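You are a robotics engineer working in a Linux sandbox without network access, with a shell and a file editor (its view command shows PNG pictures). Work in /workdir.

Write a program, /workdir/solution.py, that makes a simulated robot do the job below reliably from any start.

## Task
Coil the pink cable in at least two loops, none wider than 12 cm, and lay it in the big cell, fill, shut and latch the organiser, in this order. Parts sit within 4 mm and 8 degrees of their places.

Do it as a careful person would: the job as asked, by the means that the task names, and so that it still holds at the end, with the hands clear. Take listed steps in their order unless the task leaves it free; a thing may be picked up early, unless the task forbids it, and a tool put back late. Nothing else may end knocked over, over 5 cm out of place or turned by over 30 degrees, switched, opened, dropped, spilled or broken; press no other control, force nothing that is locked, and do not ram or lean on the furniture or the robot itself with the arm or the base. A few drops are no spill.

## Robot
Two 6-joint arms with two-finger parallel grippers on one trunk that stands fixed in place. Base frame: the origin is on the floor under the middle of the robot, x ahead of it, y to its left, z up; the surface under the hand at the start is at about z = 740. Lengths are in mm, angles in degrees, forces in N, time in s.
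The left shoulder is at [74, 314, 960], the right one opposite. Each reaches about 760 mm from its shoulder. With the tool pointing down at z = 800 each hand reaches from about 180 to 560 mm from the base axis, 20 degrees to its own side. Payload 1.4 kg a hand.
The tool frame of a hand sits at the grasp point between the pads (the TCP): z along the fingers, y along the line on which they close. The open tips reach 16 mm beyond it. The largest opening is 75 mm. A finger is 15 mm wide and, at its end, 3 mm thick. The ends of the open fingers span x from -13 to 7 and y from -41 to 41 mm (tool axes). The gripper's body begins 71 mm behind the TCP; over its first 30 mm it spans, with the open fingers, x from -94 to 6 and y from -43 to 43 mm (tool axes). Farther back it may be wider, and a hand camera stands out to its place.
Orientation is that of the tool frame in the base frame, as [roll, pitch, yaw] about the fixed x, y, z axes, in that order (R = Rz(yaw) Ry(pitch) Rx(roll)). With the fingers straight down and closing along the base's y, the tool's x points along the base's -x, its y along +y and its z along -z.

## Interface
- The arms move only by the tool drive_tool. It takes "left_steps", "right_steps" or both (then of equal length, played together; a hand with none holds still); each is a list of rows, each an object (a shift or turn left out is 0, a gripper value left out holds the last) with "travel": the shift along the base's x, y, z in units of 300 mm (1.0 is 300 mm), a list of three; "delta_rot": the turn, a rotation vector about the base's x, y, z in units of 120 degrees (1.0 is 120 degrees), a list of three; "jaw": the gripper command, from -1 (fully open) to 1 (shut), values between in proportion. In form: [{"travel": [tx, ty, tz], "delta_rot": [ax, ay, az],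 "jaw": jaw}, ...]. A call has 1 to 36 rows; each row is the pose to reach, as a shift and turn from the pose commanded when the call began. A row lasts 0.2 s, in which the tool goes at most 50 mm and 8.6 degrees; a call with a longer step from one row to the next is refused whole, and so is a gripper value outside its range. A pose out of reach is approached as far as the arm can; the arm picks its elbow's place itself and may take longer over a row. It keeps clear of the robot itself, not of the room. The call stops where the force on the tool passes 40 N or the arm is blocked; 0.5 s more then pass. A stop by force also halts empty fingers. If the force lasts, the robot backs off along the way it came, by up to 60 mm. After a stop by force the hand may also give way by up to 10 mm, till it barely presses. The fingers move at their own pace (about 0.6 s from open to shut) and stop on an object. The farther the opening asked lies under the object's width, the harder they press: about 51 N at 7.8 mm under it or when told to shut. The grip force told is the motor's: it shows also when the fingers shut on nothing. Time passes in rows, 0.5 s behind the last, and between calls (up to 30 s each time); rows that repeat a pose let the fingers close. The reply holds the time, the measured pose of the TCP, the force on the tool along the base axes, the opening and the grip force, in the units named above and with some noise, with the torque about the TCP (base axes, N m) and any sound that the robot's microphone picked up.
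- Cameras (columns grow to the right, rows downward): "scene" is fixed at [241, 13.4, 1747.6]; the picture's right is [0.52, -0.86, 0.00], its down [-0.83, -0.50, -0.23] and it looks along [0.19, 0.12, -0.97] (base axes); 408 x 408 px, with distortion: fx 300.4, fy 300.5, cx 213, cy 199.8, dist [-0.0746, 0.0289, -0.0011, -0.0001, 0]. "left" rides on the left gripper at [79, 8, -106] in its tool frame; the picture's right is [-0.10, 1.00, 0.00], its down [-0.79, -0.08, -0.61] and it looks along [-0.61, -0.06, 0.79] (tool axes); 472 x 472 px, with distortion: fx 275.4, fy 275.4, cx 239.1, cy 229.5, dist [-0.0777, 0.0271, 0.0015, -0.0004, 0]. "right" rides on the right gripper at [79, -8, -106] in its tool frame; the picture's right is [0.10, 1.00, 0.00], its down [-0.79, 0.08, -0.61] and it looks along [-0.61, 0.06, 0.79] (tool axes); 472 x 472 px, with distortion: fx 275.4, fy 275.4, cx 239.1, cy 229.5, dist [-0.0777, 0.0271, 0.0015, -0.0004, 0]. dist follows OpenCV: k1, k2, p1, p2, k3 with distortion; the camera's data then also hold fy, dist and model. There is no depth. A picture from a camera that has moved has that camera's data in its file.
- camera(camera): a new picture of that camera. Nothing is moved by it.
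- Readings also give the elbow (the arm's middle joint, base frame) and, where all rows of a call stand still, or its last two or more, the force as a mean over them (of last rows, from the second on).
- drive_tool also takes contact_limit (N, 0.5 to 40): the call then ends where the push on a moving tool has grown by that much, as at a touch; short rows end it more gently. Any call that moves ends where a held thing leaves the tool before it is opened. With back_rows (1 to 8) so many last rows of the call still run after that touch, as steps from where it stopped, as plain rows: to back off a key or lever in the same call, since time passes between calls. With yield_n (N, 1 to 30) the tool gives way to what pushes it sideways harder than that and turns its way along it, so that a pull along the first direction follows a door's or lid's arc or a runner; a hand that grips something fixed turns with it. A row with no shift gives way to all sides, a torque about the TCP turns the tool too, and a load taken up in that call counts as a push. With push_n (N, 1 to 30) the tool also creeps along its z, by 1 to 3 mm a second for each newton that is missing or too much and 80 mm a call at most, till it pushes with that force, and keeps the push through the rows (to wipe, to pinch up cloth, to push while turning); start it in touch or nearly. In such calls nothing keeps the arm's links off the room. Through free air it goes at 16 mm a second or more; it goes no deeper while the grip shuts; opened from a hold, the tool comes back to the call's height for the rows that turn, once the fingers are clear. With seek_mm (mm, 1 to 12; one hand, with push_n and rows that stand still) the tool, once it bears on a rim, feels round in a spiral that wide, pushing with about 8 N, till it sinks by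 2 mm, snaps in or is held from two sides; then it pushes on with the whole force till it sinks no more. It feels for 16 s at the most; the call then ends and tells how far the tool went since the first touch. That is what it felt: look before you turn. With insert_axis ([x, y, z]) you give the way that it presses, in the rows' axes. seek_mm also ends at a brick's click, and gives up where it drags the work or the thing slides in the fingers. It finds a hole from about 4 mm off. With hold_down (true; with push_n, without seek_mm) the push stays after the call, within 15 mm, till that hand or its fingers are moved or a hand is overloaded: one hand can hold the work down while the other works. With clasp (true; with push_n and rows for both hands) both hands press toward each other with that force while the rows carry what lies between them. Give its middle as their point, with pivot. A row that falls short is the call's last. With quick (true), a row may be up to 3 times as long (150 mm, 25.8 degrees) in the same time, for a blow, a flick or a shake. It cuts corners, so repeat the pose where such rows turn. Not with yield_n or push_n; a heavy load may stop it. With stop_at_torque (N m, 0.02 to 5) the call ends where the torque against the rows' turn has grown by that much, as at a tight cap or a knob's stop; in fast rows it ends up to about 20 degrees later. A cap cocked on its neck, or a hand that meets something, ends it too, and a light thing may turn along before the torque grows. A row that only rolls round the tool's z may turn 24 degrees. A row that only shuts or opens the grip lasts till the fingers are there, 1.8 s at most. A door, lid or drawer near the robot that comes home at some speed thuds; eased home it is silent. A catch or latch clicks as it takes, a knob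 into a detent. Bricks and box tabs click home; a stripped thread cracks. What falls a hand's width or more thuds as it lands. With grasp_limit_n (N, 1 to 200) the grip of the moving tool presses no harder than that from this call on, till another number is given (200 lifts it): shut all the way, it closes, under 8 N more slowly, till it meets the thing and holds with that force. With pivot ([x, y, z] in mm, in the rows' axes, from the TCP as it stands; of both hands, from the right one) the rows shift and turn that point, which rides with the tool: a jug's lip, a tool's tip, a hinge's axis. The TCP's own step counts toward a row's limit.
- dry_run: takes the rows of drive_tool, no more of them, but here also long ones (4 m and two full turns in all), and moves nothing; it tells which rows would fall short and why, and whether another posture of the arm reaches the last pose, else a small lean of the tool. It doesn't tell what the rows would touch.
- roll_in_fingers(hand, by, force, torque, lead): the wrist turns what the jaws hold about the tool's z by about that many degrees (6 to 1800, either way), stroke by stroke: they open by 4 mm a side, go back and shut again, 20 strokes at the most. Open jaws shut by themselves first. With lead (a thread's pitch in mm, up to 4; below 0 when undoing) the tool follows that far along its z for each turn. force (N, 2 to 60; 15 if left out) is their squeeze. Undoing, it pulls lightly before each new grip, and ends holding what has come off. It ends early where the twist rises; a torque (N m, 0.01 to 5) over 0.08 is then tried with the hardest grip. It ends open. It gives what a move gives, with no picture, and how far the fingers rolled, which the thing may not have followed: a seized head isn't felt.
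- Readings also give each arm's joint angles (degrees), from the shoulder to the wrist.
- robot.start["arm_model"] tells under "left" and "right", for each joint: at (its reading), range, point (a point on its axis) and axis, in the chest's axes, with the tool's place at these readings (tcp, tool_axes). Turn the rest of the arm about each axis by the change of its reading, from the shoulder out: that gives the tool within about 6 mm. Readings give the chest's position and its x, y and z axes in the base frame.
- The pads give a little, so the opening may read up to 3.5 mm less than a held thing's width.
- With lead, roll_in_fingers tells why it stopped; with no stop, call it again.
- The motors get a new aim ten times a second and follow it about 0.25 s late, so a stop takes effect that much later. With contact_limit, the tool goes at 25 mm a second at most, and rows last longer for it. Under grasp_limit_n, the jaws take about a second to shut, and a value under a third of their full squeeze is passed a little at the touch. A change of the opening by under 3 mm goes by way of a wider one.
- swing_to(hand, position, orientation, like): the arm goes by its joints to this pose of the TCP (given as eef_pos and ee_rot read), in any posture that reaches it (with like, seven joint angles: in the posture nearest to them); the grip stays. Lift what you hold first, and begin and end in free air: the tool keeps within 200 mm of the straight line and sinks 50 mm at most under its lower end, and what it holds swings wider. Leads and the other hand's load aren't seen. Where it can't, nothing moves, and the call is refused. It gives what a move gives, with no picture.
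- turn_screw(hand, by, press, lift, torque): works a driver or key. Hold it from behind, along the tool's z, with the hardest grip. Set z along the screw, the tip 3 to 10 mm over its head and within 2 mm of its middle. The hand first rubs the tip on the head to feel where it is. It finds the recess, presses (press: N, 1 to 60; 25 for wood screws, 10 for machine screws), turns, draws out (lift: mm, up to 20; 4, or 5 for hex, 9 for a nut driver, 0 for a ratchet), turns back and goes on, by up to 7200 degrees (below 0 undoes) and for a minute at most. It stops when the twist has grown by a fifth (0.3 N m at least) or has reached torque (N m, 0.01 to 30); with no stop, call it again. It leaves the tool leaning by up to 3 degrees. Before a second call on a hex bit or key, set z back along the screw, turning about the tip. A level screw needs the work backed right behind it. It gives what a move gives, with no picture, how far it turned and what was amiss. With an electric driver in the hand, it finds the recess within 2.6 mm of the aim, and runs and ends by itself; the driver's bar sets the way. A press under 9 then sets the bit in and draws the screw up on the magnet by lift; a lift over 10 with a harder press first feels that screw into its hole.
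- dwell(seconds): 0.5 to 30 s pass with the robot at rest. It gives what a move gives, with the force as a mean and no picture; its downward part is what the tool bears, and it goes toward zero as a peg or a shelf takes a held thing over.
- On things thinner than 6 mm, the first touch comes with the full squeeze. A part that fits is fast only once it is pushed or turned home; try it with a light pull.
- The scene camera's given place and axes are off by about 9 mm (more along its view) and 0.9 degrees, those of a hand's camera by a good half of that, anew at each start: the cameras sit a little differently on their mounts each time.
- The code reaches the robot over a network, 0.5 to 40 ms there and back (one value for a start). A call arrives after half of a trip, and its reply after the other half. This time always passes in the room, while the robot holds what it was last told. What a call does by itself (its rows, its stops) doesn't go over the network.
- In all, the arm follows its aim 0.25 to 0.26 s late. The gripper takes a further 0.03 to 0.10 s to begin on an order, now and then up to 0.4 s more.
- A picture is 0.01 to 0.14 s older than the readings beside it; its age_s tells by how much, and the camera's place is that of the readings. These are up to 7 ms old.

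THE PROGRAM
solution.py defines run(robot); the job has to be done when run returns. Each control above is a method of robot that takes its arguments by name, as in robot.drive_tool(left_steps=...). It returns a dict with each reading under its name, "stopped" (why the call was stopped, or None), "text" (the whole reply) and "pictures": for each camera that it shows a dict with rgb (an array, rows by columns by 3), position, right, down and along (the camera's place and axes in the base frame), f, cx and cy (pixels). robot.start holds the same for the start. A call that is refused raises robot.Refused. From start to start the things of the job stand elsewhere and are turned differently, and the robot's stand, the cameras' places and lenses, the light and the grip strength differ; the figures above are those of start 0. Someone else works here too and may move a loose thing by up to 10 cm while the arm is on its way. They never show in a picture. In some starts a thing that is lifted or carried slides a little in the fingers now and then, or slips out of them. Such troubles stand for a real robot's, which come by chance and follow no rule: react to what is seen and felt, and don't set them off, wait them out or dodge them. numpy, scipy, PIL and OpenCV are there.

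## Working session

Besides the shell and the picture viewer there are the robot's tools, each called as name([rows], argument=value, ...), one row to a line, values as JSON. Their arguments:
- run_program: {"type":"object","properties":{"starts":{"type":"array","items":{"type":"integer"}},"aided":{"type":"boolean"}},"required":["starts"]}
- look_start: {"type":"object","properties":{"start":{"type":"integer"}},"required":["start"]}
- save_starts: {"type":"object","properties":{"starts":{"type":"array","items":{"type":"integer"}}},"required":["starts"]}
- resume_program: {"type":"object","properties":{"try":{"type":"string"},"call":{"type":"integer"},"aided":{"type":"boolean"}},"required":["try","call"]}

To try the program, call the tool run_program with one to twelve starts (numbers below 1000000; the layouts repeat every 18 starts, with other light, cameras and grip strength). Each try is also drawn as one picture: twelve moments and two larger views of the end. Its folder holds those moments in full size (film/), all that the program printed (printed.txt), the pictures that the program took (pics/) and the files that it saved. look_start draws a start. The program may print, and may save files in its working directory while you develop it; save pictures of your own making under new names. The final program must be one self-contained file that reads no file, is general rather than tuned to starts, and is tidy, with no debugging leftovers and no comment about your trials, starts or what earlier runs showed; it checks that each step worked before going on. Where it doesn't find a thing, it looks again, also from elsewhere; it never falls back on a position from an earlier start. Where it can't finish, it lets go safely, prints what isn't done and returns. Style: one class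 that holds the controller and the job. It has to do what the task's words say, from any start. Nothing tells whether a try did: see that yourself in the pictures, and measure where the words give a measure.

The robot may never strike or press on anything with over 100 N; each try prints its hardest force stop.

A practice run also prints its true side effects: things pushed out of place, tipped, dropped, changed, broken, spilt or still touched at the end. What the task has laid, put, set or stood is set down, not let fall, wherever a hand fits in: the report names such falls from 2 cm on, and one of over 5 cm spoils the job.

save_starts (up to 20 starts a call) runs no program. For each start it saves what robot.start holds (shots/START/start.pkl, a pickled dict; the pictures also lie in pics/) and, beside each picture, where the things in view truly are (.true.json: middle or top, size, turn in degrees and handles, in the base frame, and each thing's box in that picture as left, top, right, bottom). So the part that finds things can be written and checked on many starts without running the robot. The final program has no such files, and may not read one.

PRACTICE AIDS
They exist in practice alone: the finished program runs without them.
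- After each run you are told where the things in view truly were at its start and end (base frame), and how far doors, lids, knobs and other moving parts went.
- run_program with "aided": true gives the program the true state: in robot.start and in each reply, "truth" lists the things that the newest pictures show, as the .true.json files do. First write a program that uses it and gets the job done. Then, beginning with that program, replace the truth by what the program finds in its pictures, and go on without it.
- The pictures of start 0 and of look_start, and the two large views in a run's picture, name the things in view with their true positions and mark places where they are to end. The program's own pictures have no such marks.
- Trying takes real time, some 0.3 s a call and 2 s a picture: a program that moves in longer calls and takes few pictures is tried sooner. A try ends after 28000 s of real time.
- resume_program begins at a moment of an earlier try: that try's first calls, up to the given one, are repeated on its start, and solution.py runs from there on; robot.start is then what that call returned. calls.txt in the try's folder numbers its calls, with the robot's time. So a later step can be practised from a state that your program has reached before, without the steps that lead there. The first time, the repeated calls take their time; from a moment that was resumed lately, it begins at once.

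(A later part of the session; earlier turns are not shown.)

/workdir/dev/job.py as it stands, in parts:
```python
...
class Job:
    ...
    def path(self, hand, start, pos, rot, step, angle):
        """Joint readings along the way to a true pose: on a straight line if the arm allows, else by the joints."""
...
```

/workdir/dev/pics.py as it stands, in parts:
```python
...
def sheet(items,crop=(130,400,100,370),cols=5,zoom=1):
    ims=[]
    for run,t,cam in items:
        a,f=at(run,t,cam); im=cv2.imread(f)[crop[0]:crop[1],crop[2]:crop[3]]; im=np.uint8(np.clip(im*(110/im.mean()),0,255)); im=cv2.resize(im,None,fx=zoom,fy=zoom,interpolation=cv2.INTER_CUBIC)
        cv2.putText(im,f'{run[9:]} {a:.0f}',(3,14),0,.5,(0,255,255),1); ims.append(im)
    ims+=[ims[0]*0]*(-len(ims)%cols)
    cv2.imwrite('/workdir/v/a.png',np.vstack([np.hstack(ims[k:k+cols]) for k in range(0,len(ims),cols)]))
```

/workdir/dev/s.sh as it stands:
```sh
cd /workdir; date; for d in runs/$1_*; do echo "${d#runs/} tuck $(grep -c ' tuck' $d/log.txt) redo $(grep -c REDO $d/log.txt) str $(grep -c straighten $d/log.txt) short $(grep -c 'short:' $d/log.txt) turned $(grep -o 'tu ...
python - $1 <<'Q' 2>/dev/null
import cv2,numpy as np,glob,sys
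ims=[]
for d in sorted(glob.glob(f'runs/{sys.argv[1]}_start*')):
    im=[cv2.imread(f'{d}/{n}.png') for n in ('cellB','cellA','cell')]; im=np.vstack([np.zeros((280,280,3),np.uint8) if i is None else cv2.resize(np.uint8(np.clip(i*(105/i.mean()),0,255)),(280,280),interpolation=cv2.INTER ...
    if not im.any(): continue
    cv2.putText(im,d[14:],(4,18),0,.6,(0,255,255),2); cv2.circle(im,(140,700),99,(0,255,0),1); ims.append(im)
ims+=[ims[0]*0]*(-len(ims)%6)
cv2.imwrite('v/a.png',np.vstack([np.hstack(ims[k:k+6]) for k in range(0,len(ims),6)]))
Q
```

```bash
cd /workdir && cat dev/pics.py; sed -n '395,430p' runs/069_start45/calls.txt | tr '\n' ';'; cat runs/069_start45/printed.txt | head -20; ls runs/069_start45/pics | tail -60 | tr '\n' ' '
```

```text
import glob,json,cv2,numpy as np,sys
def at(run,t,cam='left'):
    T=[float(l.split()[1]) for l in open(f'/workdir/runs/{run}/calls.txt') if l.split()[-1]=='camera']
    fs=[f for f in sorted(glob.glob(f'/workdir/runs/{run}/pics/*.png')) if not f.split('/')[-1].startswith('000')]
    return min([(abs(a-t),a,f) for a,f in zip(T,fs) if cam in f.split('/')[-1]])[1:]
def sheet(items,crop=(130,400,100,370),cols=5,zoom=1):
    ims=[]
    for run,t,cam in items:
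        a,f=at(run,t,cam); im=cv2.imread(f)[crop[0]:crop[1],crop[2]:crop[3]]; im=np.uint8(np.clip(im*(110/im.mean()),0,255)); im=cv2.resize(im,None,fx=zoom,fy=zoom,interpolation=cv2.INTER_CUBIC)
        cv2.putText(im,f'{run[9:]} {a:.0f}',(3,14),0,.5,(0,255,255),1); ims.append(im)
    ims+=[ims[0]*0]*(-len(ims)%cols)
    cv2.imwrite('/workdir/v/a.png',np.vstack([np.hstack(ims[k:k+cols]) for k in range(0,len(ims),cols)]))
395 520.7 s camera;396 523.3 s drive_tool;397 523.3 s camera;398 523.6 s camera;399 525.2 s drive_tool;400 527.3 s drive_tool;401 527.4 s camera;402 533.1 s drive_tool;403 534.4 s drive_tool;404 536.7 s drive_tool;405 536.7 s camera;406 537.0 s camera;407 538.1 s drive_tool;408 538.1 s camera;409 540.5 s drive_tool;410 540.5 s camera;411 542.6 s drive_tool;412 542.6 s camera;413 544.9 s drive_tool;414 544.9 s camera;415 547.1 s drive_tool;416 547.1 s camera;417 551.0 s drive_tool;418 551.0 s camera;419 553.5 s drive_tool;420 553.5 s camera;421 555.6 s drive_tool;422 555.6 s camera;423 557.4 s drive_tool;424 557.4 s camera;425 559.6 s drive_tool;426 559.6 s camera;427 561.7 s drive_tool;428 561.7 s camera;429 564.0 s drive_tool;430 564.0 s camera;EXC
461_left.json 461_left.png 463_left.json 463_left.png 465_left.json 465_left.png 467_left.json 467_left.png 469_left.json 469_left.png 471_left.json 471_left.png 473_left.json 473_left.png 476_left.json 476_left.png 478_left.json 478_left.png 480_left.json 480_left.png 482_left.json 482_left.png 484_left.json 484_left.png 486_left.json 486_left.png 488_left.json 488_left.png 490_left.json 490_left.png 492_left.json 492_left.png 494_left.json 494_left.png 496_left.json 496_left.png 498_left.json 498_left.png 500_left.json 500_left.png 503_left.json 503_left.png 505_left.json 505_left.png 507_left.json 507_left.png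 509_left.json 509_left.png 511_left.json 511_left.png 513_left.json 513_left.png 515_left.json 515_left.png 517_left.json 517_left.png 519_left.json 519_left.png 522_left.json 522_left.png 
```

```bash
cd /workdir && python - <<'Q'
import sys; sys.path.insert(0,'dev')
from pics import *
sheet([('069_start45',t,'left') for t in (463.8,477.5,482.8,488,497.8,502.4,518.9,520.7)],crop=(60,400,70,410),cols=4)
Q
sed -n '378,396p' runs/069_start45/calls.txt | tr '\n' ';'
```

```text
378 494.5 s drive_tool;379 497.8 s drive_tool;380 497.9 s camera;381 498.1 s camera;382 500.9 s drive_tool;383 502.4 s drive_tool;384 502.4 s camera;385 503.7 s drive_tool;386 504.6 s drive_tool;387 505.9 s drive_tool;388 507.6 s drive_tool;389 508.9 s drive_tool;390 514.6 s drive_tool;391 516.0 s drive_tool;392 518.9 s drive_tool;393 518.9 s camera;394 520.7 s drive_tool;395 520.7 s camera;396 523.3 s drive_tool;
```

View /workdir/v/a.png

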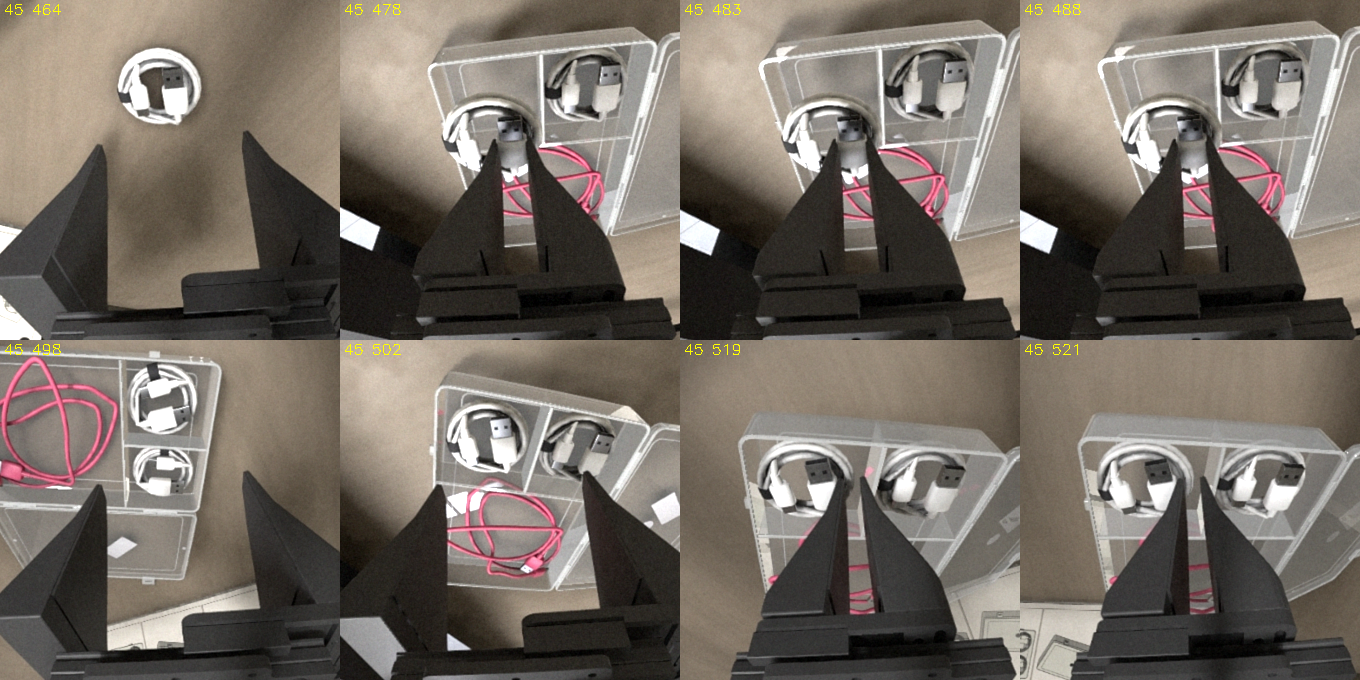

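```bash
cd /workdir && sh dev/s.sh 069; grep -h ' holes' runs/06[789]_start*/log.txt | cut -d' ' -f3-5 | tr '\n' ';'
```

```text
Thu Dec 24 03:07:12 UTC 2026
069_start0 tuck 0 redo 0 str 3 short 4 turned    the end of the pink cable could not be gripped
069_start1 tuck 0 redo 0 str 0 short 0 turned 243 254  386.4 512.1 DONE
069_start13 tuck 0 redo 1 str 6 short 0 turned 266    the pink cable could not be laid in a loop
069_start23 tuck 0 redo 0 str 1 short 1 turned    the pink cable slipped from the left hand
069_start29 tuck 3 redo 1 str 2 short 1 turned 378 162 243 261  559.2 723.2 DONE
069_start3 tuck 7 redo 0 str 0 short 0 turned 257 235    the pink cable does not lie coiled in the big cell
069_start38 tuck 0 redo 1 str 6 short 2 turned 249    the pink cable could not be laid in a loop
069_start45 tuck 3 redo 0 str 0 short 0 turned 250 246  457.4  the white cable does not sit in its cell
069_start51 tuck 0 redo 0 str 1 short 0 turned 243 239  447.8 685.3 DONE
069_start53 tuck 0 redo 0 str 0 short 0 turned 260 234  332.4 449.1 DONE
069_start7 tuck 6 redo 0 str 0 short 3 turned 226 235  634.2 746.4 DONE
069_start8 tuck 7 redo 0 str 0 short 0 turned 260 240    the pink cable does not lie coiled in the big cell
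0.83 -1.0 -2.0;0.83 -1.0 -2.0;0.83 -0.5 -2.0;0.89 -3.5 -1.0;0.84 -3.5 -1.0;0.91 -3.5 -1.0;0.75 -7.0 0.5;0.91 -7.5 0.5;0.91 -7.0 1.0;0.5 1.5 -2.0;0.51 0.0 3.0;0.54 0.5 3.0;0.85 -1.0 -2.5;0.74 -1.0 -2.0;0.8 -1.0 -2.5;0.89 -0.5 -1.0;0.89 -0.5 -1.5;0.9 -0.5 -1.5;0.62 0.0 -2.5;0.64 -4.0 -1.5;0.65 0.0 -2.0;0.7 0.0 -2.5;0.67 -0.5 -2.5;0.68 -0.5 -2.5;0.63 -0.5 -2.0;0.66 -1.0 -2.5;0.7 -2.0 1.0;0.53 -2.0 0.5;0.57 -2.0 0.5;0.86 -1.5 1.0;0.87 -1.0 1.0;0.87 -1.5 1.0;0.69 -3.5 -2.5;0.69 -3.5 -2.5;0.7 -3.5 -2.5;0.59 6.5 -2.5;0.61 6.0 -3.0;0.59 7.0 -3.0;0.46 2.5 -1.0;0.47 3.0 -1.0;0.45 3.0 -1.5;0.49 4.5 -1.0;0.53 4.5 -1.0;0.52 4.5 -1.5;0.46 3.0 -0.5;0.47 3.5 -2.0;0.46 3.5 -1.5;0.41 -7.0 -3.0;0.5 -1.0 0.0;0.52 -1.0 0.0;0.41 -1.0 -0.5;0.43 -1.0 0.0;0.71 0.5 -2.5;0.69 1.0 -2.5;0.65 0.5 -3.0;0.89 -2.5 -0.5;0.91 -3.0 -0.5;0.9 -3.0 -0.5;
```

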